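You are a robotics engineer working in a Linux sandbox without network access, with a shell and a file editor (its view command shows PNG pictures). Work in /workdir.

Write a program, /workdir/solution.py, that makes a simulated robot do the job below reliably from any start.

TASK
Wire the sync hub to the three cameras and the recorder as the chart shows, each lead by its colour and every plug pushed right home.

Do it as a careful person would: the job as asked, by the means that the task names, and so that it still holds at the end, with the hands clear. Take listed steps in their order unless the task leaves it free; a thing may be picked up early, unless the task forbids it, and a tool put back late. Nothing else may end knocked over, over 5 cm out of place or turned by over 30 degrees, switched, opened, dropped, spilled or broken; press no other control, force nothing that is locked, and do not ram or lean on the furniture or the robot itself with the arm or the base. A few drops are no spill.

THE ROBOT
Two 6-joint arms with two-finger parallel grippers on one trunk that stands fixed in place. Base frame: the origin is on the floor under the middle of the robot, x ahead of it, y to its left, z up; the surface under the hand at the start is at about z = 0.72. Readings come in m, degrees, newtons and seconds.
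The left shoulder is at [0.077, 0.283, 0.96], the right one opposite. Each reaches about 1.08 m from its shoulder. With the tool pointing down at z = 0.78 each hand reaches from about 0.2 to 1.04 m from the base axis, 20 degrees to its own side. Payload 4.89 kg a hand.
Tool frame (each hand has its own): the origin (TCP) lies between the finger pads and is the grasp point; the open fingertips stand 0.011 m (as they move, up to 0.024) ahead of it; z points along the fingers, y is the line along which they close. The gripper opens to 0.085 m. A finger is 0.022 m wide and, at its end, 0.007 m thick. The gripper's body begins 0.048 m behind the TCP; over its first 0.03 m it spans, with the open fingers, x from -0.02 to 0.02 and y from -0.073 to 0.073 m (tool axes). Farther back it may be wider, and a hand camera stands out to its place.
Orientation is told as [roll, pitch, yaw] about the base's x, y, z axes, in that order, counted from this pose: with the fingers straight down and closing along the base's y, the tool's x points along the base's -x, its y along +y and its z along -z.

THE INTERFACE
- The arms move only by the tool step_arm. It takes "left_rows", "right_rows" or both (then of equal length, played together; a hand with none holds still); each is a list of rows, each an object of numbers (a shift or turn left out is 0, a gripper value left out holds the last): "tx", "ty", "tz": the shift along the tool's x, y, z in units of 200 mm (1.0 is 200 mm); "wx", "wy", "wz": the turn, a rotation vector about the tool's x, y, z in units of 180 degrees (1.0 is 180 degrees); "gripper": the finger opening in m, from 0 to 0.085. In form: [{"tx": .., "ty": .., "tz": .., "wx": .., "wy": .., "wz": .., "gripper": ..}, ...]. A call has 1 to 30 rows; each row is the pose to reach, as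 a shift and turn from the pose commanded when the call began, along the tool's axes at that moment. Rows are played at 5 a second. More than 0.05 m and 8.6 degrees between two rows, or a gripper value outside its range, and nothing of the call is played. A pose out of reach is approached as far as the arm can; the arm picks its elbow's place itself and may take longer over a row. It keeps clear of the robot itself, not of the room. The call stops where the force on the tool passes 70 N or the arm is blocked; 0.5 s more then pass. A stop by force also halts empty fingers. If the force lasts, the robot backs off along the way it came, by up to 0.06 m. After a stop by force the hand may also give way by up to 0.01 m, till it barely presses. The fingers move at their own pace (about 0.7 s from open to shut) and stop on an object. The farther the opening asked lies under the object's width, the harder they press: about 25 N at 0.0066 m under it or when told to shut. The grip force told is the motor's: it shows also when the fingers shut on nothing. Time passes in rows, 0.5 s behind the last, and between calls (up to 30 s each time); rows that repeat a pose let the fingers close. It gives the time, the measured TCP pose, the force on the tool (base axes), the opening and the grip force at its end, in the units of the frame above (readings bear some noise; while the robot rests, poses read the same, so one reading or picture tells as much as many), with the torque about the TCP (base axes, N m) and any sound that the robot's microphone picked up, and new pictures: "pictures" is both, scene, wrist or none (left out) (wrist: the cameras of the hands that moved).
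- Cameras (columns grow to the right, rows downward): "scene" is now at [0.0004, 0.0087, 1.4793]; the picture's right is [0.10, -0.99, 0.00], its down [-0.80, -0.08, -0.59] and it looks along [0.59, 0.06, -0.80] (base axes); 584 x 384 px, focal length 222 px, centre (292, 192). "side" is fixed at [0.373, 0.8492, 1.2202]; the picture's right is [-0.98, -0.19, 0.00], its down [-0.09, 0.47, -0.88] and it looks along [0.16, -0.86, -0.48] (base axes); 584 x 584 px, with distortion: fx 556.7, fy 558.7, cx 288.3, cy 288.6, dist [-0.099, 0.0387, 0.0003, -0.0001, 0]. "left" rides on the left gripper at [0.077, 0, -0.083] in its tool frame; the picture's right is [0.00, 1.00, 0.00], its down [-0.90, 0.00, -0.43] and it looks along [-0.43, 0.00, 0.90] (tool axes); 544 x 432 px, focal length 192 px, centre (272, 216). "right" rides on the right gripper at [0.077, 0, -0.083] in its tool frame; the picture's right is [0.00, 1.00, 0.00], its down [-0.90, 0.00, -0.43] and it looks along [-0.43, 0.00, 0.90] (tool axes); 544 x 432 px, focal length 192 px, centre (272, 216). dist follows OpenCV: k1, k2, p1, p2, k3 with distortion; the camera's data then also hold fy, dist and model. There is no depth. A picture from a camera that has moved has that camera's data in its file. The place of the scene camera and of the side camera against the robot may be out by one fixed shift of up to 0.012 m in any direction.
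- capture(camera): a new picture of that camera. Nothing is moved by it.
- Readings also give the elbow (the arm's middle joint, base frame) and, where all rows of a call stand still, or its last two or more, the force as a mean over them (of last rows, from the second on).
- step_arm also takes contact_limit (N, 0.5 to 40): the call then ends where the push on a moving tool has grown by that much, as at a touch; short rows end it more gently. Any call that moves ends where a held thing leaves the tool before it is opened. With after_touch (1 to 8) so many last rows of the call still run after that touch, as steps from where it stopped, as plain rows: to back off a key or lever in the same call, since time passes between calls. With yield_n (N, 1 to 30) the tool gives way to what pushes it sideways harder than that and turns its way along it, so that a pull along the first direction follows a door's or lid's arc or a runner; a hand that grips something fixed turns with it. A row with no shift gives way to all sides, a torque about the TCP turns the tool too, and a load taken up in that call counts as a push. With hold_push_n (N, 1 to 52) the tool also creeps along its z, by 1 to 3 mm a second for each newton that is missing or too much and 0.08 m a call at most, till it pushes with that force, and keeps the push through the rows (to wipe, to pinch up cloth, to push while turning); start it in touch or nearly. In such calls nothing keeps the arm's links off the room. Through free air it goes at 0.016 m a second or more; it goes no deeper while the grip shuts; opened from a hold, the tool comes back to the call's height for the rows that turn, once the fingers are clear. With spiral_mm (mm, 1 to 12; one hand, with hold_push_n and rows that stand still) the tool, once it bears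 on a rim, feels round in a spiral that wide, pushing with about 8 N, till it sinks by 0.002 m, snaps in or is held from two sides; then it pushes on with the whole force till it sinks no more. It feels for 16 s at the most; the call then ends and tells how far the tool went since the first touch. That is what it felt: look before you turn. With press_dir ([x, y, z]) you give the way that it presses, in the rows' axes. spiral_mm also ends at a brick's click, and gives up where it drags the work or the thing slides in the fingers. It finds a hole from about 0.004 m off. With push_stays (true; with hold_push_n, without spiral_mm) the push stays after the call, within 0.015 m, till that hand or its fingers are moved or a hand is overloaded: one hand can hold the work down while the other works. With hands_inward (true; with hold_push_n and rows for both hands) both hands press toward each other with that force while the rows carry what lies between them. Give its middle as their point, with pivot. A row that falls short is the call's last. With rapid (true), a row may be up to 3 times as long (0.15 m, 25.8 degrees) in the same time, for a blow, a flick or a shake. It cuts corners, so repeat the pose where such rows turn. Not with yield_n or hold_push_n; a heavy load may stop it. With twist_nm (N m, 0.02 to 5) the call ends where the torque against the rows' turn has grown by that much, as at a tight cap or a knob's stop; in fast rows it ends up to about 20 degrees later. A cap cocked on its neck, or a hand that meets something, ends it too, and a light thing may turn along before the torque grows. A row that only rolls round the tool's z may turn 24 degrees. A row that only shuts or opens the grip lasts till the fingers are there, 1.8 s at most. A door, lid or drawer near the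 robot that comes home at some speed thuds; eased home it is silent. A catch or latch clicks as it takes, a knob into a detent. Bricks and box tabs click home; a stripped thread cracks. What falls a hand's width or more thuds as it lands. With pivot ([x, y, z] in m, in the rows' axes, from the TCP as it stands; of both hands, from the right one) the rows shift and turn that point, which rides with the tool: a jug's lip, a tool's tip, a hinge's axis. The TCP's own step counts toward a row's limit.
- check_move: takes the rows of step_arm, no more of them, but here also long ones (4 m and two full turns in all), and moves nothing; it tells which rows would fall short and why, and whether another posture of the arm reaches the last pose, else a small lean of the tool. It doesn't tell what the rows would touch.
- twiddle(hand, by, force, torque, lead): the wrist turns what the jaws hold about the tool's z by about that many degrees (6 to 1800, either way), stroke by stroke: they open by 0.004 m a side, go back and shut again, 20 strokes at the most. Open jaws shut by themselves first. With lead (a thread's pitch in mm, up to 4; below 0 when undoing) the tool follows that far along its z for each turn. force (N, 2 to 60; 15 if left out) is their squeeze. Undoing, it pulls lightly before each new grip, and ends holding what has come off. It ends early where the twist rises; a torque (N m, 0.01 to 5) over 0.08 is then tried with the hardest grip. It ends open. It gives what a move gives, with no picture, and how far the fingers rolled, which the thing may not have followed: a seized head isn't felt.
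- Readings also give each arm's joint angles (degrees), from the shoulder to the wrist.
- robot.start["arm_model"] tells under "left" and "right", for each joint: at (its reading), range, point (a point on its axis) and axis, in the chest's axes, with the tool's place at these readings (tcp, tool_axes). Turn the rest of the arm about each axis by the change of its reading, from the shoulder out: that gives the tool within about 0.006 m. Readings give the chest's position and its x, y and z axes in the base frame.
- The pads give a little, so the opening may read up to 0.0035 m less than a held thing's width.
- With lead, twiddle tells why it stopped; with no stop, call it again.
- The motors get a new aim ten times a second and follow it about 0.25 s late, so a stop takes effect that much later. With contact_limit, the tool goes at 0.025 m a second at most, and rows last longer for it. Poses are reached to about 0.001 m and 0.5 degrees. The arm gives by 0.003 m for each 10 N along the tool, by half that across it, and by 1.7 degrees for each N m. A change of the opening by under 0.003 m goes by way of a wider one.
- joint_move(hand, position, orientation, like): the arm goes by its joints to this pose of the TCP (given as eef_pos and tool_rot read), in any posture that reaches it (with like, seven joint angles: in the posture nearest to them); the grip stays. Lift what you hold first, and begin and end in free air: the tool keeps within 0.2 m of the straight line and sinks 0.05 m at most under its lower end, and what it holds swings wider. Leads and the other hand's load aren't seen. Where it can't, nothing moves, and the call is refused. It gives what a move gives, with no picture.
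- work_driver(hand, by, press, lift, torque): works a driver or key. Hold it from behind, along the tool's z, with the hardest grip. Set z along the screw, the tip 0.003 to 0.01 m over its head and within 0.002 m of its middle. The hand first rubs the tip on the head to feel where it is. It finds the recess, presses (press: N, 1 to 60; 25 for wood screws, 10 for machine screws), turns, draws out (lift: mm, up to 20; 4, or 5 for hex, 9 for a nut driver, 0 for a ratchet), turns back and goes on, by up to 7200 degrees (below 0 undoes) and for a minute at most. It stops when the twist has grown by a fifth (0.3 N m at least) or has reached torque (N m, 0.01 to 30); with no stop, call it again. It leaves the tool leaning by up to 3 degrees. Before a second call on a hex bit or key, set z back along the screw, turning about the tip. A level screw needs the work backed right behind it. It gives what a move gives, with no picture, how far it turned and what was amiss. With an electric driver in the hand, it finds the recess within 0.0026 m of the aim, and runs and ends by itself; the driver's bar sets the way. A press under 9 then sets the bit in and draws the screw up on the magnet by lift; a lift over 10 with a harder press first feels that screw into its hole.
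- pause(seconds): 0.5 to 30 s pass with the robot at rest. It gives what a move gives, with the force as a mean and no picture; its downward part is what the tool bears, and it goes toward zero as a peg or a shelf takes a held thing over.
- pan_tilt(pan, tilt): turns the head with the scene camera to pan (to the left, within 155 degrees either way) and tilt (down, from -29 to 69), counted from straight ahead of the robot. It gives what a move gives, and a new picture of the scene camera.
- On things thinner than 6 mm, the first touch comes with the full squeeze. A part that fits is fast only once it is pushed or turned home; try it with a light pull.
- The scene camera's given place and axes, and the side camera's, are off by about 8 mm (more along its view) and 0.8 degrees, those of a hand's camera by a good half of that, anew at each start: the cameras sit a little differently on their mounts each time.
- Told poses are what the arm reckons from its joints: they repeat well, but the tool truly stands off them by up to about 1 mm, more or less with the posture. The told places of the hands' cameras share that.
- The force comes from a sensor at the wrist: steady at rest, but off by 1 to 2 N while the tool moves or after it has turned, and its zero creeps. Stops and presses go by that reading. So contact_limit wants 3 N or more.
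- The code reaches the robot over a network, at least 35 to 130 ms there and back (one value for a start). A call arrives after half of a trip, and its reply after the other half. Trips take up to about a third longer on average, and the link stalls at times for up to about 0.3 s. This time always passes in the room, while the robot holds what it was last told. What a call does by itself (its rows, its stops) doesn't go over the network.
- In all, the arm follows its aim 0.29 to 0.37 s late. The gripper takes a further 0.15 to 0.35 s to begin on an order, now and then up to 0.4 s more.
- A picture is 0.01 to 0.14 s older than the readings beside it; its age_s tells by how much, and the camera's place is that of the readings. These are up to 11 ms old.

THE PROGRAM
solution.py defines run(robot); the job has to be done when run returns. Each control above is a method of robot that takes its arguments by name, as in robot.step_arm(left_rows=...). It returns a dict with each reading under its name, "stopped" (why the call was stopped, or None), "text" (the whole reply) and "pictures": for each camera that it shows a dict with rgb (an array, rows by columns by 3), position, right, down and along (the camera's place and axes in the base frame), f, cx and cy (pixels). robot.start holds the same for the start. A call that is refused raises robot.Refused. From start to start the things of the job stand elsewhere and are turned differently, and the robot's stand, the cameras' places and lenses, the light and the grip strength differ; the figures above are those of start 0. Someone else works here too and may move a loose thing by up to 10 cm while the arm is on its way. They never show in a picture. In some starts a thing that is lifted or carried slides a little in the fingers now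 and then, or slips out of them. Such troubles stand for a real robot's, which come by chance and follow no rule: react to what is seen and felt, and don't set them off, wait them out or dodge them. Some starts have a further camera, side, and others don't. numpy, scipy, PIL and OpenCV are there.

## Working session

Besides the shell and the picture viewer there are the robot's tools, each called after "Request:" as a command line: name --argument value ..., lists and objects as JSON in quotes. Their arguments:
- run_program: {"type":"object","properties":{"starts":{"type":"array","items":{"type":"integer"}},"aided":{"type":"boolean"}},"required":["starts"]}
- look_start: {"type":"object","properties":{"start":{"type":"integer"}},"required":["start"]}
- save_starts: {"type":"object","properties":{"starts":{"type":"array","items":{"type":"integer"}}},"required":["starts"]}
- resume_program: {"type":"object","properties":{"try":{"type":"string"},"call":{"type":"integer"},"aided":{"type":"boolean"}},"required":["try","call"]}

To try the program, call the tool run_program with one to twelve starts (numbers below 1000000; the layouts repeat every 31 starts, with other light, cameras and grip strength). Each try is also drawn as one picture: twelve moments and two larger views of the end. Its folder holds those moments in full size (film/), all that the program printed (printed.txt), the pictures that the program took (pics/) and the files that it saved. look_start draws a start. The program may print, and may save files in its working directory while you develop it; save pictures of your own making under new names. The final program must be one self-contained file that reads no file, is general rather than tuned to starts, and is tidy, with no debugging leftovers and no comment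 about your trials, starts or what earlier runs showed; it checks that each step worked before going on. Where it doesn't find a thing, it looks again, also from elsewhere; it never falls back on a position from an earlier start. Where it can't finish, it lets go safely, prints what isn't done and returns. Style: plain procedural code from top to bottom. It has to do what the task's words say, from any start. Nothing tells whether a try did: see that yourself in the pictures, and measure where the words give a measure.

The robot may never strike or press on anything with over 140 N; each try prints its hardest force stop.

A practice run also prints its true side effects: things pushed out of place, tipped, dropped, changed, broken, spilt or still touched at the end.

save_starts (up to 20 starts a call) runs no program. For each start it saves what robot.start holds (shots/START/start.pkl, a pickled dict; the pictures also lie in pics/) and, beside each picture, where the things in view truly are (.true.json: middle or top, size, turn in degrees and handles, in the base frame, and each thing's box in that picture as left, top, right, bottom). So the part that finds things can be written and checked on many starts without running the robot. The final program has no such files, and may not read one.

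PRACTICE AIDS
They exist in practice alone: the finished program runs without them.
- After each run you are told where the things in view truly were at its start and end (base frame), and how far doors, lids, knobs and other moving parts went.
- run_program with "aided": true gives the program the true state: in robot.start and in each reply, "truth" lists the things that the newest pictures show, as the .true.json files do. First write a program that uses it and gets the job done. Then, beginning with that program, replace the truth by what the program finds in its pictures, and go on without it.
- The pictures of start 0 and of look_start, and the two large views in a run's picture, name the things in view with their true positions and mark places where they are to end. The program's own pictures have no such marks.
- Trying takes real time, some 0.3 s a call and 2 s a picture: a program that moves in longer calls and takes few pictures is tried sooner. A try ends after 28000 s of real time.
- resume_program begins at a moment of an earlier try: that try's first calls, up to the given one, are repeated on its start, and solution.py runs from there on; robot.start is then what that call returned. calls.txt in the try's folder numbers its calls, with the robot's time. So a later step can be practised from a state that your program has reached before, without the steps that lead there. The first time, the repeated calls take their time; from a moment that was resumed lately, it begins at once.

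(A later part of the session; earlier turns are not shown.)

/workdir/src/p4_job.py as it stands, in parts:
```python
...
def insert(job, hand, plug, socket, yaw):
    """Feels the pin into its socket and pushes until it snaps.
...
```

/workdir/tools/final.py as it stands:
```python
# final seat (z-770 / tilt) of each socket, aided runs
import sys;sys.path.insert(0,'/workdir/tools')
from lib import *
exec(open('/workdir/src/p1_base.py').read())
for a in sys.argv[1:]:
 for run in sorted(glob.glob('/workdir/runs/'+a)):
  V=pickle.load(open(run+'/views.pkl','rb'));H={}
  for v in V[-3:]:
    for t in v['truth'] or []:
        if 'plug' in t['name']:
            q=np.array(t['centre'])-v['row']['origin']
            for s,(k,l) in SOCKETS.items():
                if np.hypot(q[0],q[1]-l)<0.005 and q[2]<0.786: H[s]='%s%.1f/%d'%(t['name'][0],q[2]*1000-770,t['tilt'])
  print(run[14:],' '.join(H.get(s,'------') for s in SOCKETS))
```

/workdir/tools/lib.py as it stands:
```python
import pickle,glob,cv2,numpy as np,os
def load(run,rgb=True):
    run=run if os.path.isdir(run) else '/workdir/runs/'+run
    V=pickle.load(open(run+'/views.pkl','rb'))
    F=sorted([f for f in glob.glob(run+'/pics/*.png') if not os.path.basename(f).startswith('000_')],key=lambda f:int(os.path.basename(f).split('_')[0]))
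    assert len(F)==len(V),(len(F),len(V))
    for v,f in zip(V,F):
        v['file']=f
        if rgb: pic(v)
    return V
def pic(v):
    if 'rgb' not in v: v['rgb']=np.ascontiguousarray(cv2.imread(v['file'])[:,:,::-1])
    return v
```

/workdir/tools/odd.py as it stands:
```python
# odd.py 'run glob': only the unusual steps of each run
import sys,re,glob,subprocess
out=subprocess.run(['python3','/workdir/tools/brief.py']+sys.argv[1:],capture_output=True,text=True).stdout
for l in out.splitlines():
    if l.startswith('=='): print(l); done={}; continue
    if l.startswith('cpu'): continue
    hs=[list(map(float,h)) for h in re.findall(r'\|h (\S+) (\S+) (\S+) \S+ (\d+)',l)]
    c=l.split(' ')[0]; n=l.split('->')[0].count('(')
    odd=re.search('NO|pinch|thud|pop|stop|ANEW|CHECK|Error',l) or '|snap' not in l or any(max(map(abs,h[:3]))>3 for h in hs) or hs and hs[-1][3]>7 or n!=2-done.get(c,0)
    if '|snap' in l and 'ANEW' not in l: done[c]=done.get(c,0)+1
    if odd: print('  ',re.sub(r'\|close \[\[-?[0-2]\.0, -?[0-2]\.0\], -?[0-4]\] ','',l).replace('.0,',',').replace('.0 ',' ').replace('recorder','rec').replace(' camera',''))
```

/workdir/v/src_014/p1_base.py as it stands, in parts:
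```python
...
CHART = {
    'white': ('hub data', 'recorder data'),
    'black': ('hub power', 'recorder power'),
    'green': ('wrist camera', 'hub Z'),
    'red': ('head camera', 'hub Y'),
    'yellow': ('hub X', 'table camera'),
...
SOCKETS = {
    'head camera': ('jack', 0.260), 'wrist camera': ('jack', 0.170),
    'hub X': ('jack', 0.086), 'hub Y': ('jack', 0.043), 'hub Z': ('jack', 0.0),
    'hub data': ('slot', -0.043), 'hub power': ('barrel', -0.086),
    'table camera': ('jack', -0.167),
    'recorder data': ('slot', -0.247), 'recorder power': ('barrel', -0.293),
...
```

Request:
run_program --starts '[57,58,60,61,80,77,86,64,66,69,70,78]' --aided true

```text
start 57: the program ran to its end; ended at 448 s after 267 calls; force stops 0; side effects: none; picture: runs/015_start57/film.png
truly, at the start (base frame, m): red sync lead middle [0.497, 0.083, 0.724]; red plug middle [0.48, 0.331, 0.727], turned 4.0 degrees; red plug middle [0.496, -0.166, 0.727], turned -178.0 degrees; white sync lead middle [0.507, 0.005, 0.723]; white plug middle [0.453, 0.243, 0.727], turned 7.0 degrees; white plug middle [0.562, -0.233, 0.727], turned -168.0 degrees; yellow sync lead middle [0.6, -0.128, 0.723]; yellow plug middle [0.607, 0.121, 0.727], turned -1.0 degrees; yellow plug middle [0.595, -0.377, 0.727], turned 179.0 degrees; black sync lead middle [0.651, 0.067, 0.723]; black plug middle [0.659, 0.314, 0.727], turned -2.0 degrees; black plug middle [0.643, -0.179, 0.727], turned 178.0 degrees; green sync lead middle [0.694, -0.035, 0.723]; green plug middle [0.667, 0.213, 0.727], turned 6.0 degrees; green plug middle [0.719, -0.283, 0.727], turned -174.0 degrees; yellow pattern block middle [0.511, 0.397, 0.732], turned -86.0 degrees
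truly, at the end (base frame, m): red sync lead middle [0.802, 0.122, 0.848]; red plug middle [0.767, 0.26, 0.775], turned 56.0 degrees; red plug middle [0.767, 0.043, 0.775], turned -179.0 degrees; white sync lead middle [0.813, -0.125, 0.791]; white plug middle [0.767, -0.043, 0.777], turned 1.0 degrees; white plug middle [0.767, -0.247, 0.778], turned -180.0 degrees; yellow sync lead middle [0.794, -0.018, 0.84]; yellow plug middle [0.767, 0.086, 0.775], turned -1.0 degrees; yellow plug middle [0.767, -0.167, 0.775], turned 121.0 degrees; black sync lead middle [0.803, -0.167, 0.801]; black plug middle [0.766, -0.086, 0.778], turned 1.0 degrees; black plug middle [0.767, -0.293, 0.777], turned 121.0 degrees; green sync lead middle [0.83, 0.066, 0.81]; green plug middle [0.767, 0.17, 0.775], turned 59.0 degrees; green plug middle [0.767, 0.0, 0.775], turned 180.0 degrees; white pattern block middle [0.511, 0.525, 0.732], turned -90.0 degrees
All five leads are plugged in.

start 58: the program ran to its end; ended at 476 s after 269 calls; force stops 0; side effects: none; picture: runs/015_start58/film.png
truly, at the start (base frame, m): red sync lead middle [0.552, -0.239, 0.723]; red plug middle [0.575, 0.009, 0.727], turned -5.0 degrees; red plug middle [0.529, -0.487, 0.727], turned 175.0 degrees; white sync lead middle [0.605, -0.15, 0.723]; white plug middle [0.622, 0.096, 0.727], turned -4.0 degrees; white plug middle [0.589, -0.396, 0.727], turned 176.0 degrees; yellow sync lead middle [0.641, -0.058, 0.723]; yellow plug middle [0.636, 0.191, 0.727], turned 1.0 degrees; yellow plug middle [0.647, -0.307, 0.727], turned -179.0 degrees; black sync lead middle [0.715, -0.079, 0.724]; black plug middle [0.72, 0.167, 0.727], turned 1.0 degrees; black plug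 middle [0.73, -0.324, 0.727], turned -177.0 degrees; green sync lead middle [0.726, -0.229, 0.723]; green plug middle [0.748, 0.013, 0.727], turned 8.0 degrees; green plug middle [0.697, -0.473, 0.727], turned 180.0 degrees; yellow pattern block middle [0.561, 0.247, 0.732], turned -86.0 degrees
truly, at the end (base frame, m): red sync lead middle [0.854, -0.027, 0.846]; red plug middle [0.817, 0.11, 0.775], turned 59.0 degrees; red plug middle [0.817, -0.107, 0.775], turned 179.0 degrees; white sync lead middle [0.863, -0.27, 0.79]; white plug middle [0.817, -0.397, 0.778], turned -179.0 degrees; white plug middle [0.817, -0.193, 0.778], turned 0.0 degrees; yellow sync lead middle [0.84, -0.17, 0.841]; yellow plug middle [0.817, -0.064, 0.775], turned 2.0 degrees; yellow plug middle [0.817, -0.317, 0.775], turned 121.0 degrees; black sync lead middle [0.848, -0.327, 0.802]; black plug middle [0.817, -0.443, 0.777], turned 123.0 degrees; black plug middle [0.816, -0.236, 0.778], turned 0.0 degrees; green sync lead middle [0.874, -0.092, 0.814]; green plug middle [0.817, -0.15, 0.775], turned 175.0 degrees; green plug middle [0.817, 0.02, 0.775], turned 59.0 degrees; white pattern block middle [0.561, 0.375, 0.732], turned -90.0 degrees
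All five leads are plugged in.

start 60: the program ran to its end; ended at 429 s after 256 calls; force stops 0; side effects: none; picture: runs/015_start60/film.png
truly, at the start (base frame, m): red sync lead middle [0.463, -0.004, 0.723]; red plug middle [0.504, 0.241, 0.727], turned -9.0 degrees; red plug middle [0.423, -0.25, 0.727], turned 171.0 degrees; white sync lead middle [0.602, -0.017, 0.723]; white plug middle [0.563, 0.227, 0.727], turned 10.0 degrees; white plug middle [0.661, -0.255, 0.728], turned -159.0 degrees; yellow sync lead middle [0.675, -0.138, 0.724]; yellow plug middle [0.717, 0.104, 0.727], turned 0.0 degrees; yellow plug middle [0.608, -0.376, 0.727], turned 169.0 degrees; black sync lead middle [0.685, 0.116, 0.723]; black plug middle [0.713, 0.359, 0.727], turned -7.0 degrees; black plug middle [0.652, -0.128, 0.727], turned 177.0 degrees; green sync lead middle [0.675, 0.023, 0.724]; green plug middle [0.667, 0.271, 0.727], turned 0.0 degrees; green plug middle [0.677, -0.221, 0.727], turned 168.0 degrees; yellow pattern block middle [0.511, 0.397, 0.732], turned -86.0 degrees
truly, at the end (base frame, m): red sync lead middle [0.833, 0.131, 0.814]; red plug middle [0.767, 0.26, 0.775], turned 59.0 degrees; red plug middle [0.767, 0.043, 0.775], turned -180.0 degrees; white sync lead middle [0.818, -0.122, 0.783]; white plug middle [0.768, -0.246, 0.778], turned 180.0 degrees; white plug middle [0.767, -0.043, 0.777], turned 0.0 degrees; yellow sync lead middle [0.808, -0.02, 0.848]; yellow plug middle [0.767, 0.086, 0.775], turned -1.0 degrees; yellow plug middle [0.767, -0.167, 0.775], turned 121.0 degrees; black sync lead middle [0.806, -0.165, 0.796]; black plug middle [0.767, -0.086, 0.777], turned -1.0 degrees; black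 plug middle [0.766, -0.293, 0.778], turned 121.0 degrees; green sync lead middle [0.83, 0.051, 0.811]; green plug middle [0.767, 0.17, 0.775], turned 59.0 degrees; green plug middle [0.767, 0.0, 0.775], turned 90.0 degrees; white pattern block middle [0.511, 0.525, 0.732], turned -90.0 degrees
All five leads are plugged in.

start 61: the program ran to its end; ended at 482 s after 272 calls; force stops 0; side effects: none; picture: runs/015_start61/film.png
truly, at the start (base frame, m): red sync lead middle [0.558, -0.022, 0.723]; red plug middle [0.57, 0.227, 0.727], turned -3.0 degrees; red plug middle [0.545, -0.271, 0.727], turned 177.0 degrees; white sync lead middle [0.513, 0.051, 0.723]; white plug middle [0.543, 0.296, 0.727], turned -7.0 degrees; white plug middle [0.485, -0.194, 0.727], turned 173.0 degrees; yellow sync lead middle [0.68, 0.193, 0.724]; yellow plug middle [0.729, 0.433, 0.727], turned -4.0 degrees; yellow plug middle [0.616, -0.042, 0.727], turned 173.0 degrees; black sync lead middle [0.688, 0.153, 0.724]; black plug middle [0.68, 0.398, 0.727], turned 0.0 degrees; black plug middle [0.665, -0.091, 0.727], turned 168.0 degrees; green sync lead middle [0.684, 0.068, 0.723]; green plug middle [0.696, 0.307, 0.728], turned 16.0 degrees; green plug middle [0.641, -0.174, 0.727], turned 176.0 degrees; round bubble level middle [0.575, 0.497, 0.729], turned 0.0 degrees
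truly, at the end (base frame, m): red sync lead middle [0.829, 0.228, 0.817]; red plug middle [0.767, 0.36, 0.775], turned 59.0 degrees; red plug middle [0.767, 0.143, 0.775], turned 178.0 degrees; white sync lead middle [0.819, -0.021, 0.798]; white plug middle [0.767, -0.148, 0.778], turned 179.0 degrees; white plug middle [0.767, 0.057, 0.778], turned 1.0 degrees; yellow sync lead middle [0.79, 0.082, 0.845]; yellow plug middle [0.767, 0.186, 0.775], turned 0.0 degrees; yellow plug middle [0.767, -0.067, 0.775], turned 121.0 degrees; black sync lead middle [0.827, -0.063, 0.818]; black plug middle [0.767, -0.193, 0.777], turned 118.0 degrees; black plug middle [0.766, 0.014, 0.778], turned 0.0 degrees; green sync lead middle [0.823, 0.156, 0.815]; green plug middle [0.767, 0.1, 0.775], turned 180.0 degrees; green plug middle [0.767, 0.27, 0.775], turned 60.0 degrees; white pattern block middle [0.511, 0.625, 0.732], turned -90.0 degrees
All five leads are plugged in.

start 80: the program ran to its end; ended at 472 s after 279 calls; force stops 0; side effects: none; picture: runs/015_start80/film.png
truly, at the start (base frame, m): red sync lead middle [0.464, 0.007, 0.723]; red plug middle [0.426, 0.253, 0.727], turned 9.0 degrees; red plug middle [0.503, -0.239, 0.727], turned -171.0 degrees; white sync lead middle [0.587, 0.093, 0.723]; white plug middle [0.556, 0.338, 0.727], turned 7.0 degrees; white plug middle [0.619, -0.151, 0.727], turned -173.0 degrees; yellow sync lead middle [0.573, -0.063, 0.723]; yellow plug middle [0.596, 0.184, 0.728], turned -5.0 degrees; yellow plug middle [0.552, -0.311, 0.727], turned 175.0 degrees; black sync lead middle [0.698, -0.108, 0.724]; black plug middle [0.646, 0.132, 0.727], turned 9.0 degrees; black plug middle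 [0.731, -0.352, 0.727], turned -177.0 degrees; green sync lead middle [0.695, -0.071, 0.723]; green plug middle [0.713, 0.175, 0.727], turned 1.0 degrees; green plug middle [0.677, -0.317, 0.727], turned 177.0 degrees; brass thumb nut middle [0.638, 0.461, 0.728], turned 0.0 degrees
truly, at the end (base frame, m): red sync lead middle [0.801, 0.122, 0.85]; red plug middle [0.767, 0.26, 0.775], turned 59.0 degrees; red plug middle [0.767, 0.043, 0.775], turned -178.0 degrees; white sync lead middle [0.812, -0.121, 0.797]; white plug middle [0.767, -0.043, 0.777], turned 1.0 degrees; white plug middle [0.767, -0.247, 0.778], turned 179.0 degrees; yellow sync lead middle [0.794, -0.017, 0.841]; yellow plug middle [0.767, 0.086, 0.775], turned -1.0 degrees; yellow plug middle [0.767, -0.167, 0.775], turned 121.0 degrees; black sync lead middle [0.802, -0.171, 0.84]; black plug middle [0.767, -0.293, 0.777], turned 120.0 degrees; black plug middle [0.767, -0.086, 0.777], turned -2.0 degrees; green sync lead middle [0.829, 0.06, 0.81]; green plug middle [0.767, 0.17, 0.775], turned 59.0 degrees; green plug middle [0.767, 0.0, 0.775], turned -180.0 degrees; white pattern block middle [0.511, 0.525, 0.732], turned -90.0 degrees
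All five leads are plugged in.

start 77: the program ran to its end; ended at 477 s after 270 calls; force stops 0; side effects: none; picture: runs/015_start77/film.png
truly, at the start (base frame, m): red sync lead middle [0.534, -0.008, 0.724]; red plug middle [0.479, 0.225, 0.727], turned -4.0 degrees; red plug middle [0.585, -0.241, 0.727], turned 175.0 degrees; white sync lead middle [0.523, 0.047, 0.723]; white plug middle [0.542, 0.293, 0.727], turned -4.0 degrees; white plug middle [0.504, -0.198, 0.727], turned 176.0 degrees; yellow sync lead middle [0.638, -0.044, 0.724]; yellow plug middle [0.588, 0.199, 0.727], turned 11.0 degrees; yellow plug middle [0.692, -0.285, 0.727], turned -164.0 degrees; black sync lead middle [0.645, 0.176, 0.723]; black plug middle [0.654, 0.42, 0.727], turned -5.0 degrees; black plug middle [0.605, -0.067, 0.727], turned 167.0 degrees; green sync lead middle [0.687, 0.054, 0.723]; green plug middle [0.695, 0.302, 0.727], turned -1.0 degrees; green plug middle [0.682, -0.195, 0.727], turned 179.0 degrees; yellow pattern block middle [0.511, 0.497, 0.732], turned -86.0 degrees
truly, at the end (base frame, m): red sync lead middle [0.833, 0.229, 0.818]; red plug middle [0.767, 0.36, 0.775], turned 60.0 degrees; red plug middle [0.767, 0.143, 0.775], turned -179.0 degrees; white sync lead middle [0.815, -0.023, 0.784]; white plug middle [0.767, -0.147, 0.777], turned -179.0 degrees; white plug middle [0.767, 0.057, 0.777], turned 0.0 degrees; yellow sync lead middle [0.834, 0.06, 0.819]; yellow plug middle [0.767, -0.067, 0.775], turned 120.0 degrees; yellow plug middle [0.767, 0.186, 0.775], turned 0.0 degrees; black sync lead middle [0.719, -0.093, 0.784]; black plug middle [0.767, 0.014, 0.777], turned -2.0 degrees; black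 plug middle [0.767, -0.193, 0.778], turned 121.0 degrees; green sync lead middle [0.817, 0.178, 0.783]; green plug middle [0.767, 0.27, 0.775], turned 59.0 degrees; green plug middle [0.767, 0.1, 0.775], turned -90.0 degrees; white pattern block middle [0.511, 0.625, 0.732], turned -90.0 degrees
All five leads are plugged in.

start 86: the program ran to its end; ended at 472 s after 256 calls; force stops 0; side effects: none; picture: runs/015_start86/film.png
truly, at the start (base frame, m): red sync lead middle [0.488, -0.031, 0.723]; red plug middle [0.459, 0.216, 0.727], turned 7.0 degrees; red plug middle [0.517, -0.279, 0.727], turned -173.0 degrees; white sync lead middle [0.547, 0.014, 0.723]; white plug middle [0.53, 0.26, 0.727], turned 4.0 degrees; white plug middle [0.566, -0.231, 0.727], turned -176.0 degrees; yellow sync lead middle [0.628, -0.022, 0.723]; yellow plug middle [0.631, 0.225, 0.727], turned -8.0 degrees; yellow plug middle [0.649, -0.27, 0.727], turned -174.0 degrees; black sync lead middle [0.606, 0.086, 0.723]; black plug middle [0.61, 0.333, 0.727], turned 1.0 degrees; black plug middle [0.597, -0.161, 0.727], turned 174.0 degrees; green sync lead middle [0.684, 0.005, 0.723]; green plug middle [0.693, 0.253, 0.727], turned -9.0 degrees; green plug middle [0.621, -0.227, 0.728], turned 147.0 degrees; round bubble level middle [0.575, 0.447, 0.729], turned 0.0 degrees
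truly, at the end (base frame, m): red sync lead middle [0.802, 0.173, 0.848]; red plug middle [0.767, 0.31, 0.775], turned 59.0 degrees; red plug middle [0.767, 0.093, 0.775], turned -180.0 degrees; white sync lead middle [0.813, -0.075, 0.79]; white plug middle [0.767, 0.007, 0.777], turned 0.0 degrees; white plug middle [0.767, -0.197, 0.778], turned -178.0 degrees; yellow sync lead middle [0.801, 0.031, 0.848]; yellow plug middle [0.767, 0.136, 0.775], turned 0.0 degrees; yellow plug middle [0.767, -0.117, 0.775], turned 118.0 degrees; black sync lead middle [0.803, -0.118, 0.8]; black plug middle [0.767, -0.036, 0.777], turned 1.0 degrees; black plug middle [0.767, -0.243, 0.777], turned 121.0 degrees; green sync lead middle [0.822, 0.119, 0.793]; green plug middle [0.767, 0.05, 0.775], turned -180.0 degrees; green plug middle [0.767, 0.22, 0.775], turned 61.0 degrees; white pattern block middle [0.511, 0.575, 0.732], turned -90.0 degrees
All five leads are plugged in.

start 64: the program ran to its end; ended at 485 s after 268 calls; force stops 0; side effects: none; picture: runs/015_start64/film.png
truly, at the start (base frame, m): red sync lead middle [0.674, -0.33, 0.724]; red plug middle [0.606, -0.092, 0.727], turned 12.0 degrees; red plug middle [0.736, -0.569, 0.727], turned -166.0 degrees; white sync lead middle [0.653, -0.138, 0.724]; white plug middle [0.678, 0.106, 0.727], turned -1.0 degrees; white plug middle [0.578, -0.369, 0.727], turned 150.0 degrees; yellow sync lead middle [0.687, -0.263, 0.724]; yellow plug middle [0.635, -0.027, 0.728], turned 26.0 degrees; yellow plug middle [0.663, -0.506, 0.727], turned 168.0 degrees; black sync lead middle [0.737, -0.158, 0.723]; black plug middle [0.726, 0.088, 0.727], turned 6.0 degrees; black plug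 middle [0.748, -0.405, 0.727], turned -177.0 degrees; green sync lead middle [0.784, -0.227, 0.723]; green plug middle [0.767, 0.022, 0.727], turned 4.0 degrees; green plug middle [0.8, -0.475, 0.727], turned -176.0 degrees; yellow pattern block middle [0.611, 0.197, 0.732], turned -86.0 degrees
truly, at the end (base frame, m): red sync lead middle [0.9, -0.077, 0.849]; red plug middle [0.867, -0.157, 0.775], turned 180.0 degrees; red plug middle [0.867, 0.06, 0.775], turned 56.0 degrees; white sync lead middle [0.904, -0.327, 0.808]; white plug middle [0.867, -0.243, 0.778], turned 0.0 degrees; white plug middle [0.867, -0.447, 0.778], turned -179.0 degrees; yellow sync lead middle [0.891, -0.217, 0.842]; yellow plug middle [0.867, -0.114, 0.775], turned 0.0 degrees; yellow plug middle [0.867, -0.367, 0.775], turned 119.0 degrees; black sync lead middle [0.925, -0.367, 0.816]; black plug middle [0.866, -0.286, 0.778], turned -3.0 degrees; black plug middle [0.867, -0.493, 0.777], turned 120.0 degrees; green sync lead middle [0.932, -0.138, 0.817]; green plug middle [0.867, -0.03, 0.775], turned 59.0 degrees; green plug middle [0.867, -0.2, 0.775], turned 179.0 degrees; white pattern block middle [0.611, 0.325, 0.732], turned -90.0 degrees
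All five leads are plugged in.

start 66: the program ran to its end; ended at 491 s after 270 calls; force stops 0; side effects: none; picture: runs/015_start66/film.png
truly, at the start (base frame, m): red sync lead middle [0.469, -0.034, 0.723]; red plug middle [0.465, 0.215, 0.727], turned 1.0 degrees; red plug middle [0.473, -0.283, 0.727], turned -179.0 degrees; white sync lead middle [0.523, 0.058, 0.723]; white plug middle [0.507, 0.305, 0.727], turned 4.0 degrees; white plug middle [0.54, -0.187, 0.727], turned -176.0 degrees; yellow sync lead middle [0.637, -0.153, 0.724]; yellow plug middle [0.575, 0.085, 0.727], turned 7.0 degrees; yellow plug middle [0.705, -0.392, 0.727], turned -167.0 degrees; black sync lead middle [0.621, 0.016, 0.723]; black plug middle [0.596, 0.26, 0.727], turned 5.0 degrees; black plug middle [0.639, -0.229, 0.727], turned -170.0 degrees; green sync lead middle [0.677, -0.072, 0.723]; green plug middle [0.685, 0.178, 0.727], turned -5.0 degrees; green plug middle [0.648, -0.316, 0.728], turned 161.0 degrees; yellow pattern block middle [0.511, 0.397, 0.732], turned -86.0 degrees
truly, at the end (base frame, m): red sync lead middle [0.806, 0.123, 0.842]; red plug middle [0.767, 0.26, 0.775], turned 59.0 degrees; red plug middle [0.767, 0.043, 0.775], turned -180.0 degrees; white sync lead middle [0.815, -0.12, 0.809]; white plug middle [0.767, -0.043, 0.777], turned 1.0 degrees; white plug middle [0.767, -0.247, 0.778], turned -180.0 degrees; yellow sync lead middle [0.795, -0.024, 0.841]; yellow plug middle [0.767, -0.167, 0.775], turned 120.0 degrees; yellow plug middle [0.767, 0.086, 0.775], turned 5.0 degrees; black sync lead middle [0.802, -0.17, 0.811]; black plug middle [0.767, -0.086, 0.778], turned -4.0 degrees; black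 plug middle [0.767, -0.293, 0.777], turned 121.0 degrees; green sync lead middle [0.816, 0.069, 0.785]; green plug middle [0.767, 0.0, 0.775], turned 180.0 degrees; green plug middle [0.767, 0.17, 0.775], turned 59.0 degrees; white pattern block middle [0.511, 0.525, 0.732], turned -90.0 degrees
All five leads are plugged in.

start 69: the program ran to its end; ended at 563 s after 334 calls; force stops 0; side effects: none; picture: runs/015_start69/film.png
truly, at the start (base frame, m): red sync lead middle [0.607, -0.391, 0.723]; red plug middle [0.573, -0.144, 0.727], turned 8.0 degrees; red plug middle [0.642, -0.637, 0.727], turned -172.0 degrees; white sync lead middle [0.67, -0.243, 0.723]; white plug middle [0.688, 0.004, 0.727], turned -4.0 degrees; white plug middle [0.653, -0.488, 0.728], turned 176.0 degrees; yellow sync lead middle [0.729, -0.362, 0.724]; yellow plug middle [0.707, -0.117, 0.727], turned 3.0 degrees; yellow plug middle [0.738, -0.609, 0.727], turned -178.0 degrees; black sync lead middle [0.722, -0.219, 0.723]; black plug middle [0.727, 0.022, 0.727], turned 11.0 degrees; black plug middle [0.654, -0.453, 0.736], turned 158.0 degrees; green sync lead middle [0.805, -0.307, 0.723]; green plug middle [0.786, -0.058, 0.727], turned 4.0 degrees; green plug middle [0.822, -0.555, 0.727], turned -176.0 degrees; yellow pattern block middle [0.611, 0.097, 0.732], turned -86.0 degrees
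truly, at the end (base frame, m): red sync lead middle [0.931, -0.169, 0.813]; red plug middle [0.867, -0.04, 0.775], turned 58.0 degrees; red plug middle [0.867, -0.257, 0.775], turned 180.0 degrees; white sync lead middle [0.916, -0.423, 0.782]; white plug middle [0.867, -0.547, 0.778], turned -178.0 degrees; white plug middle [0.867, -0.343, 0.777], turned 0.0 degrees; yellow sync lead middle [0.911, -0.322, 0.835]; yellow plug middle [0.867, -0.214, 0.775], turned 0.0 degrees; yellow plug middle [0.867, -0.468, 0.777], turned 119.0 degrees; black sync lead middle [0.878, -0.478, 0.8]; black plug middle [0.867, -0.386, 0.777], turned -2.0 degrees; black plug middle [0.866, -0.594, 0.778], turned 120.0 degrees; green sync lead middle [0.931, -0.23, 0.803]; green plug middle [0.867, -0.13, 0.775], turned 58.0 degrees; green plug middle [0.867, -0.3, 0.775], turned 180.0 degrees; white pattern block middle [0.611, 0.225, 0.732], turned -90.0 degrees
All five leads are plugged in.

start 70: the program ran to its end; ended at 432 s after 256 calls; force stops 0; side effects: none; picture: runs/015_start70/film.png
truly, at the start (base frame, m): red sync lead middle [0.582, -0.12, 0.723]; red plug middle [0.575, 0.129, 0.727], turned 1.0 degrees; red plug middle [0.588, -0.369, 0.727], turned -179.0 degrees; white sync lead middle [0.675, -0.261, 0.723]; white plug middle [0.662, -0.015, 0.727], turned 3.0 degrees; white plug middle [0.688, -0.507, 0.727], turned -177.0 degrees; yellow sync lead middle [0.727, -0.318, 0.725]; yellow plug middle [0.657, -0.082, 0.731], turned 21.0 degrees; yellow plug middle [0.756, -0.564, 0.727], turned -179.0 degrees; black sync lead middle [0.717, -0.2, 0.723]; black plug middle [0.721, 0.045, 0.727], turned 1.0 degrees; black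 plug middle [0.725, -0.444, 0.727], turned -172.0 degrees; green sync lead middle [0.785, -0.189, 0.723]; green plug middle [0.807, 0.059, 0.727], turned -5.0 degrees; green plug middle [0.762, -0.437, 0.727], turned 175.0 degrees; yellow pattern block middle [0.611, 0.197, 0.732], turned -86.0 degrees
truly, at the end (base frame, m): red sync lead middle [0.931, -0.07, 0.816]; red plug middle [0.867, 0.06, 0.775], turned 60.0 degrees; red plug middle [0.867, -0.157, 0.775], turned -179.0 degrees; white sync lead middle [0.913, -0.324, 0.794]; white plug middle [0.867, -0.243, 0.778], turned 1.0 degrees; white plug middle [0.867, -0.447, 0.778], turned 180.0 degrees; yellow sync lead middle [0.898, -0.219, 0.851]; yellow plug middle [0.867, -0.114, 0.775], turned 0.0 degrees; yellow plug middle [0.867, -0.367, 0.775], turned 122.0 degrees; black sync lead middle [0.902, -0.368, 0.8]; black plug middle [0.866, -0.286, 0.778], turned 0.0 degrees; black plug middle [0.867, -0.493, 0.777], turned 120.0 degrees; green sync lead middle [0.926, -0.142, 0.813]; green plug middle [0.867, -0.2, 0.775], turned 179.0 degrees; green plug middle [0.867, -0.03, 0.775], turned 59.0 degrees; white pattern block middle [0.611, 0.325, 0.732], turned -90.0 degrees
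All five leads are plugged in.

start 78: the program ran to its end; ended at 437 s after 257 calls; force stops 0; side effects: none; picture: runs/015_start78/film.png
truly, at the start (base frame, m): red sync lead middle [0.592, -0.429, 0.723]; red plug middle [0.547, -0.184, 0.727], turned 10.0 degrees; red plug middle [0.637, -0.674, 0.727], turned -170.0 degrees; white sync lead middle [0.669, -0.291, 0.723]; white plug middle [0.704, -0.046, 0.727], turned -8.0 degrees; white plug middle [0.635, -0.535, 0.727], turned 172.0 degrees; yellow sync lead middle [0.741, -0.429, 0.723]; yellow plug middle [0.724, -0.181, 0.727], turned 4.0 degrees; yellow plug middle [0.759, -0.678, 0.727], turned -176.0 degrees; black sync lead middle [0.778, -0.251, 0.723]; black plug middle [0.79, -0.008, 0.727], turned 4.0 degrees; black plug middle [0.758, -0.494, 0.727], turned 176.0 degrees; green sync lead middle [0.801, -0.34, 0.724]; green plug middle [0.75, -0.104, 0.728], turned 25.0 degrees; green plug middle [0.782, -0.585, 0.727], turned 174.0 degrees; yellow pattern block middle [0.611, 0.097, 0.732], turned -86.0 degrees
truly, at the end (base frame, m): red sync lead middle [0.94, -0.163, 0.838]; red plug middle [0.867, -0.257, 0.775], turned 180.0 degrees; red plug middle [0.867, -0.04, 0.775], turned 59.0 degrees; white sync lead middle [0.914, -0.422, 0.789]; white plug middle [0.867, -0.547, 0.778], turned 179.0 degrees; white plug middle [0.867, -0.343, 0.778], turned -1.0 degrees; yellow sync lead middle [0.891, -0.316, 0.845]; yellow plug middle [0.867, -0.214, 0.775], turned -1.0 degrees; yellow plug middle [0.867, -0.467, 0.775], turned 121.0 degrees; black sync lead middle [0.887, -0.479, 0.803]; black plug middle [0.867, -0.386, 0.777], turned 1.0 degrees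; black plug middle [0.867, -0.593, 0.777], turned 122.0 degrees; green sync lead middle [0.927, -0.241, 0.809]; green plug middle [0.867, -0.13, 0.775], turned 60.0 degrees; green plug middle [0.867, -0.3, 0.775], turned -180.0 degrees; white pattern block middle [0.611, 0.225, 0.732], turned -90.0 degrees
All five leads are plugged in.
```

```bash
cd /workdir; python3 tools/final.py '015_*'; python3 tools/odd.py '015_*' | cut -c1-220; grep -n "view\|RESULT" runs/015_start69/log.txt | tail -22; cat tools/zoom.py; cat tools/show.py
```

```text
015_start57 r5.0/0 g5.0/1 y5.0/0 r5.0/1 g5.0/1 w7.0/0 b8.0/2 y5.0/1 w8.0/1 b7.0/1
015_start58 r5.0/0 g5.0/0 y5.0/1 r5.0/0 g5.0/1 w8.0/0 b8.0/2 y5.0/0 w8.0/0 b7.0/2
015_start60 r5.0/0 g5.0/0 y5.0/0 r5.0/1 g5.0/0 w7.0/0 b7.0/0 y5.0/0 w8.0/3 b8.0/3
015_start61 r5.0/0 g5.0/0 y5.0/1 r5.0/1 g5.0/0 w8.0/0 b8.0/3 y5.0/0 w8.0/2 b7.0/0
015_start64 r5.0/0 g5.0/0 y5.0/0 r5.0/1 g5.0/0 w8.0/1 b8.0/2 y5.0/1 w8.0/0 b7.0/0
015_start66 r5.0/0 g5.0/0 y5.0/1 r5.0/0 g5.0/0 w7.0/0 b8.0/2 y5.0/1 w8.0/1 b7.0/1
015_start69 r5.0/0 g5.0/0 y5.0/0 r5.0/1 g5.0/1 w7.0/0 b7.0/1 y7.0/2 w8.0/0 b8.0/3
015_start70 r5.0/0 g5.0/0 y5.0/0 r5.0/0 g5.0/1 w8.0/0 b8.0/2 y5.0/0 w8.0/0 b7.0/1
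015_start77 r5.0/1 g5.0/1 y5.0/0 r5.0/0 g5.0/0 w7.0/0 b7.0/0 y5.0/0 w7.0/0 b8.0/1
015_start78 r5.0/1 g5.0/1 y5.0/1 r5.0/0 g5.0/0 w8.0/0 b7.0/0 y5.0/0 w8.0/0 b7.0/0
015_start80 r5.0/0 g5.0/0 y5.0/1 r5.0/1 g5.0/1 w7.0/0 b7.0/1 y5.0/1 w8.0/0 b7.0/0
015_start86 r5.0/1 g5.0/1 y5.0/1 r5.0/1 g5.0/0 w7.0/0 b7.0/1 y5.0/0 w8.0/0 b7.0/1
== 015_start57
   green [([-.05,-.28],-82),([-.1,.21],95)] -> wrist left -30 Lv47#113 |pinch 0.0299 [-0.16, 0.21]
== 015_start58
   black [([-.1,.32],89),([-.09,-.17],-87)] -> rec power right 30 Lv29#66 |pinch 0.03 [-0.15, 0.32]
== 015_start60
   white [([-.11,-.25],-68),([-.2,.22],98)] -> rec data right 90 Lv11#18 |h 2.6 -0.4 0.6 10 90 |h 3.5 -0.6 0.7 180 10 |snap [0.9, 3, 3.2]
   black [([-.33,-.1],148)] -> hub power right 0 Lv39#92 |h 5.7 0.3 0.5 -150 91 |h 6.4 -0.2 0 0 3 |snap [-0.7, 0.7, 5.3]
== 015_start61
   black [([-.1,-.19],-102),([-.09,.3],91)] -> rec power left 0 Lv29#67 |pinch 0.0301 [-0.15, 0.3]
== 015_start64
   green [([-.1,.22],92),([-.07,-.27],-84)] -> wrist left -30 Lv47#113 |pinch 0.0299 [-0.16, 0.22]
== 015_start66
   black [([-.13,-.23],-81),([-.17,.26],96)] -> rec power right 30 Rv29#65 |close [[0, 1.0], -6] |h 2.6 0.5 0.3 -174 91 |h 3.4 -0.6 0.4 120 3 |snap [-0.3, -0.6, 1.7]
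   yellow [([-.24,.06],104),([-.06,-.39],-74)] -> table right 30 Lv83#209 |h -1.1 -0.2 0.5 16 90 |h -0.8 -0.3 1 120 1 |NOSNAP rock 5 1.7 |NOSNAP rock 5 2.9 |NOSNAP rock 6 3.3 |NOSNAP rock -8 3 |NOSNAP rock -8 1.3 |snap [
   yellow [([-.33,-.06],178)] -> hub X right 0 Lv93#240 |h 0.2 0 0.5 -1 90 |h 0.2 -0.3 0.2 0 1 |snap [-0.9, -1.9, -1.6] |CHECK table True
== 015_start69
   white [([-.18,.3],85)] -> rec data right 90 Lv11#18 |close [[-1, 3.0], 2] |h 2.4 0.1 0.4 -4 90 |h 2.4 0.4 0.1 180 1 |snap [0.7, -1.3, 1.2]
   white [([-.36,-.11],170)] -> hub data right -90 Lv21#44 |close None
   white [([-.36,-.1],170)] -> hub data right -90 Lv26#53 |pinch 0.03 [-0.4, -0.12]
   white [([-.37,-.12],130)] -> hub data right -90 Lv30#65 |NOTSEEN
   white [([-.37,-.12],130)] -> hub data right -90 Lv34#71 |NOTSEEN
   white [([-.37,-.12],130)] |ANEW rec data [#82 carry<lay_anew pop] |h 0.4 0.2 -0.6 180 0 |snap [-0.2, -1.4, -0.2]
   green [([-.05,-.25],-87),([-.08,.24],94)] -> wrist right -30 Lv71#169 |pinch 0.03 [-0.16, 0.24]
   yellow [([-.23,.15],129),([-.13,-.31],-87)] -> table right 30 Rv111#275 |h -0.9 0.2 0.5 -178 90 |h -0.5 -0 -0.3 121 0 |NOSNAP rock 5 -0.5 |NOSNAP rock 5 0.4 |NOSNAP rock 6 1.4 |NOSNAP rock -8 1.7 |snap [3.1, -2.8, -0.
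   yellow [([-.34,-.03],169)] -> hub X right 0 Lv121#304 |h -0.5 0 0.7 87 90 |h -0.7 0.5 0.7 0 1 |snap [-0.4, 0, -1.4] |CHECK table True
== 015_start70
== 015_start77
   black [([-.11,.32],84),([-.16,-.17],-104)] -> rec power right 30 Rv29#67 |h 1 0.1 0.3 163 90 |h 2 -0.6 0.8 120 8 |snap [0.5, 0.5, 1.6]
   green [([-.07,.2],87),([-.08,-.29],-89)] -> wrist left -30 Lv47#115 |pinch 0.0299 [-0.15, 0.2]
== 015_start78
== 015_start80
   black [([-.12,.13],97),([-.04,-.34],-88)] -> rec power right 30 Lv29#66 |h 2.6 -0.1 0.4 13 90 |h 3.3 0.2 0 120 0 |snap [-0.7, -0, 2.8]
   green [([-.05,.17],92),([-.09,-.31],-84)] -> wrist left -30 Rv47#114
   green [([-.09,-.31],-84),([-.05,.17],91)] -> wrist left -30 Lv51#125 |pinch 0.03 [-0.15, 0.17]
== 015_start86
347:  #277 view 112 right plug_in<wire_lead
349:  #279 view 113 right grasp<plug_in
354:  #283 view 114 right held<plug_in
357:  #285 view 115 side peek<lay_out
359:  #287 view 116 side peek<lay_out
362:  #290 view 117 right held<insert
364:  #291 view 118 side peek<insert
375:  RESULT yellow table camera snap [3.1053, -2.8583, -0.9487]
379:  #301 t512 views_from<survey l [686.1, -99.9, 1010.9] [0.3, 5.0, 0.1] F[-0.4, 0.1, 0.4] w85.1 r [686.4, -500.2, 1010.9] [0.1, 5.0, 0.2] F[0.7, -0.3, -1.7] w85.1  
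380:  #302 view 119 left views_from<survey
381:  #303 view 120 right views_from<survey
382:  #304 view 121 side peek<wire_lead
386:  #306 view 122 right plug_in<wire_lead
388:  #308 view 123 right grasp<plug_in
393:  #312 view 124 right held<plug_in
398:  #316 view 125 right held<insert
400:  #317 view 126 side peek<insert
403:  RESULT yellow hub X snap [-0.433, 0.0406, -1.4157]
415:  #330 t560 views_from l [759.1, -129.3, 946.0] [-0.4, -44.8, 0.5] F[-0.2, -0.2, 0.6] w85.1 r [759.9, -469.7, 947.1] [0.2, -45.1, 0.0] F[0.6, 0.4, -0.6] w84.7  
416:  #331 view 127 left views_from
417:  #332 view 128 right views_from
419:  #334 view 129 side peek
# zoom.py run cols half(m) u,v,z idx...  -> v/a.png : crops round a row point
import sys;sys.path.insert(0,'/workdir/tools')
from lib import *
V=load(sys.argv[1],False);cols=int(sys.argv[2]);half=float(sys.argv[3]);q=np.array(eval(sys.argv[4]));ims=[]
for a in sys.argv[5:]:
    v=pic(V[int(a)]);d=(V[-1]['row']['origin']+q-v['place'])@v['axes'];u=d[:2]/d[2]*v['f']+v['centre'];w=int(half*v['f']/d[2])
    im=cv2.getRectSubPix(np.ascontiguousarray(v['rgb'][:,:,::-1]),(2*w,w*3//2),(float(u[0]),float(u[1])))
    if v['camera'] in('left','right'): im=im[::-1,::-1]
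    im=cv2.resize(np.ascontiguousarray(im),(440,330),interpolation=cv2.INTER_CUBIC);cv2.putText(im,a+' '+v['tag'][:20],(3,14),0,0.45,(0,255,255),1);ims.append(im)
while len(ims)%cols: ims.append(ims[0]*0)
cv2.imwrite('/workdir/v/a.png',np.vstack([np.hstack(ims[i:i+cols]) for i in range(0,len(ims),cols)]))
# show.py run cols scale sel...   (sel: view index, or cam name, or tag substring) -> v/a.png
import sys;sys.path.insert(0,'/workdir/tools')
from lib import *
ims=[];cols=int(sys.argv[2]);s=float(sys.argv[3])
for run in sys.argv[1].split(','):
  V=load(run,False)
  for a in sys.argv[4:]:
    for i in ([int(a)%len(V)] if a.lstrip('-').isdigit() else [i for i,v in enumerate(V) if v['camera']==a or a in v['tag']]):
        v=pic(V[i]);im=v['rgb'][:,:,::-1]
        if v['camera'] in('left','right'): im=im[::-1,::-1]
        elif v.get('row'):
            d=(v['row']['origin']+[-0.17,0,0.85]-v['place'])@v['axes'];u=(d[:2]/d[2]*v['f']+v['centre']).astype(int);w=int(0.44*v['f']/d[2]);h=w*432//544
            im=cv2.getRectSubPix(np.ascontiguousarray(im),(2*w,2*h),(float(u[0]),float(u[1])))
        im=cv2.resize(np.ascontiguousarray(im),(int(544*s),int(432*s)),interpolation=cv2.INTER_CUBIC if 544*s>=im.shape[1] else cv2.INTER_AREA)
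        cv2.putText(im,f"{run.split('start')[-1]}:{i} {v['camera'][0]} {v['tag'][:22]}",(3,14),0,0.45,(0,255,255),1); ims.append(im)
while len(ims)%cols: ims.append(ims[0]*0)
cv2.imwrite('/workdir/v/a.png',np.vstack([np.hstack(ims[i:i+cols]) for i in range(0,len(ims),cols)]))
```

```bash
cd /workdir && sed -n 360,378p runs/015_start69/log.txt | cut -c1-200; sed -n 404,414p runs/015_start69/log.txt | cut -c1-200; python3 tools/zoom.py 015_start69 3 0.09 "(0,-0.167,0.78)" 70 90 110 117 120 128
```

```text
  #288 t479 carry<lay_out r [828.5, -473.6, 876.2] [0.0, -34.7, 32.8] F[-1.2, 0.0, 1.7] w15.2  
  #289 t481 carry<insert r [850.4, -476.6, 818.7] [-0.1, -35.4, 30.2] F[-0.7, -0.3, 1.8] w15.2  
  #290 view 117 right held<insert
  in hand: pin -0.5 y -0.0 top -0.3 121.0 0
  #291 view 118 side peek<insert
  #292 t483 insert<deliver r [851.2, -476.7, 804.1] [-0.2, -35.0, 30.3] F[2.5, -0.9, 0.2] w15.2  STOP row 7 (right hand): the force on the tool changed by as much as was asked; the 
  #293 t496 push_down<insert r [850.9, -480.8, 792.8] [5.7, -39.4, 28.3] F[0.0, 0.0, 3.2] w15.2  STOP row 5 (right hand): it sank and bears again, or is held from two sides; the com
  NOSNAP rock 5 -0.5
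  #294 t498 push_down<insert r [853.3, -479.8, 793.7] [5.4, -35.4, 29.2] F[-4.3, 0.2, 22.0] w14.8  
  NOSNAP rock 5 0.4
  #295 t500 push_down<insert r [855.7, -478.6, 794.7] [5.3, -30.2, 29.4] F[-5.9, -0.2, 21.7] w14.8  
  NOSNAP rock 6 1.4
  #296 t501 push_down<insert r [857.9, -477.1, 795.0] [5.0, -23.9, 30.1] F[-10.4, -1.6, 21.7] w14.8  
  NOSNAP rock -8 1.7
  #297 t503 push_down<insert r [853.5, -479.4, 792.4] [5.3, -31.6, 29.5] F[-7.0, 0.1, 16.9] w14.8 HEARD snap 
  RESULT yellow table camera snap [3.1053, -2.8583, -0.9487]
  #298 t504 push_down<insert r [853.2, -479.8, 791.4] [5.5, -33.7, 29.1] F[-7.7, 0.1, 20.4] w14.8  
  #299 t507 set_grip<let_go r [853.1, -479.7, 791.3] [5.3, -33.7, 29.2] F[-0.2, 0.2, -0.1] w28.1  
  #300 t509 let_go<deliver r [724.1, -517.9, 863.3] [0.1, -33.2, 29.0] F[0.1, -0.2, -0.3] w28.1  
  #320 t538 push_down<insert r [847.7, -214.1, 792.4] [0.0, -36.2, -0.5] F[-7.1, 0.0, 21.0] w14.8  
  #321 t540 set_grip<let_go r [847.6, -214.1, 792.3] [0.0, -36.3, -0.5] F[0.0, 0.0, -0.5] w28.1  
  #322 t542 let_go<deliver r [710.4, -213.8, 864.0] [0.0, -35.3, -0.5] F[-0.2, 0.1, -0.1] w28.1  
  #323 t544 grip_seated<check_socket l [586.7, 251.0, 1050.2] [0.1, -0.2, -0.1] F[0.2, -0.8, -0.3] w85.1  
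  #324 t547 grip_seated<check_socket r [824.2, -491.9, 813.2] [0.1, -34.9, 30.0] F[-0.5, -0.1, 0.6] w28.1  
  #325 t549 grip_seated<check_socket r [849.8, -476.2, 793.6] [-0.1, -35.0, 30.0] F[0.4, 0.3, 0.3] w28.1  
  #326 t551 set_grip<grip_seated r [849.9, -476.8, 793.7] [-0.1, -35.0, 29.9] F[1.4, -2.3, 1.4] w15.2  
  CHECK table camera True
  #327 t552 push_down<check_socket r [849.7, -477.5, 792.6] [-0.2, -35.8, 30.1] F[-4.1, -1.5, 19.1] w14.8  
  #328 t554 set_grip<let_go r [849.6, -477.5, 792.5] [-0.1, -35.8, 30.1] F[0.1, 0.0, 0.3] w28.1  
  #329 t557 let_go<check_socket r [721.4, -515.4, 863.8] [0.0, -35.2, 29.9] F[0.4, 0.5, -0.2] w28.1  
```

View /workdir/v/a.png

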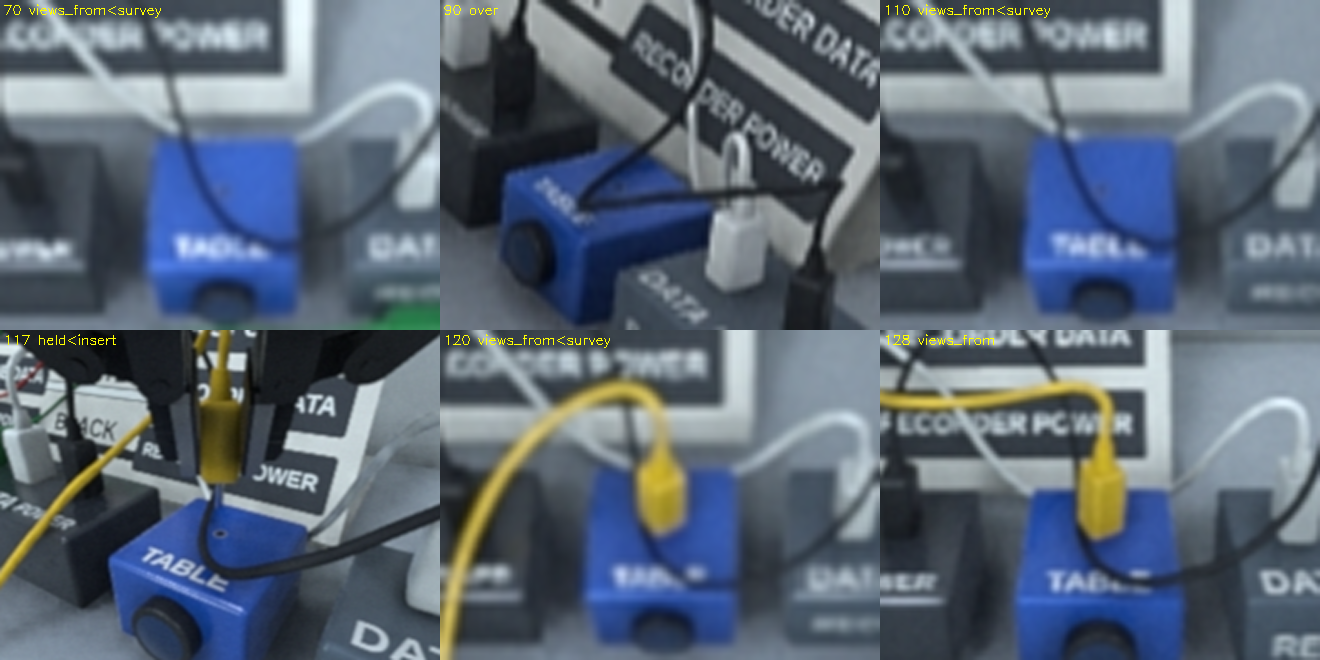

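```bash
cd /workdir && cat tools/lib.py && cat > tools/loops.py <<'EOF'
# loops.py colour runs... : the side view while the colour's 2nd plug is over its socket + next survey view
import sys;sys.path.insert(0,'/workdir/tools')
from lib import *
exec(open('/workdir/src/p1_base.py').read())
colour=sys.argv[1];ims=[]
mid=np.mean([SOCKETS[s][1] for s in CHART[colour]])
for run in sys.argv[2:]:
    V=load(run,False)
    k=next(i for i,v in enumerate(V) if all(s in v['plugged'] for s in CHART[colour]))
    for i in (k-1,k+(mid<0),k+2):
        v=pic(V[i]);d=(V[-1]['row']['origin']+[0,mid,0.82]-v['place'])@v['axes'];u=d[:2]/d[2]*v['f']+v['centre'];w=int(0.2*v['f']/d[2])
        im=cv2.getRectSubPix(np.ascontiguousarray(v['rgb'][:,:,::-1]),(2*w,w*3//2),(float(u[0]),float(u[1])))
        if v['camera'] in('left','right'): im=im[::-1,::-1]
        im=cv2.resize(np.ascontiguousarray(im),(300,225),interpolation=cv2.INTER_CUBIC);cv2.putText(im,run[9:]+' '+v['tag'][:20],(3,14),0,0.45,(0,255,255),1);ims.append(im)
cols=6
while len(ims)%cols: ims.append(ims[0]*0)
cv2.imwrite('/workdir/v/a.png',np.vstack([np.hstack(ims[i:i+cols]) for i in range(0,len(ims),cols)]))
EOF
python3 tools/loops.py black 015_start69 015_start77 015_start78 014_start46 014_start56 015_start57 015_start61 015_start80 015_start64 015_start70
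```

```text
import pickle,glob,cv2,numpy as np,os
def load(run,rgb=True):
    run=run if os.path.isdir(run) else '/workdir/runs/'+run
    V=pickle.load(open(run+'/views.pkl','rb'))
    F=sorted([f for f in glob.glob(run+'/pics/*.png') if not os.path.basename(f).startswith('000_')],key=lambda f:int(os.path.basename(f).split('_')[0]))
    assert len(F)==len(V),(len(F),len(V))
    for v,f in zip(V,F):
        v['file']=f
        if rgb: pic(v)
    return V
def pic(v):
    if 'rgb' not in v: v['rgb']=np.ascontiguousarray(cv2.imread(v['file'])[:,:,::-1])
    return v
```

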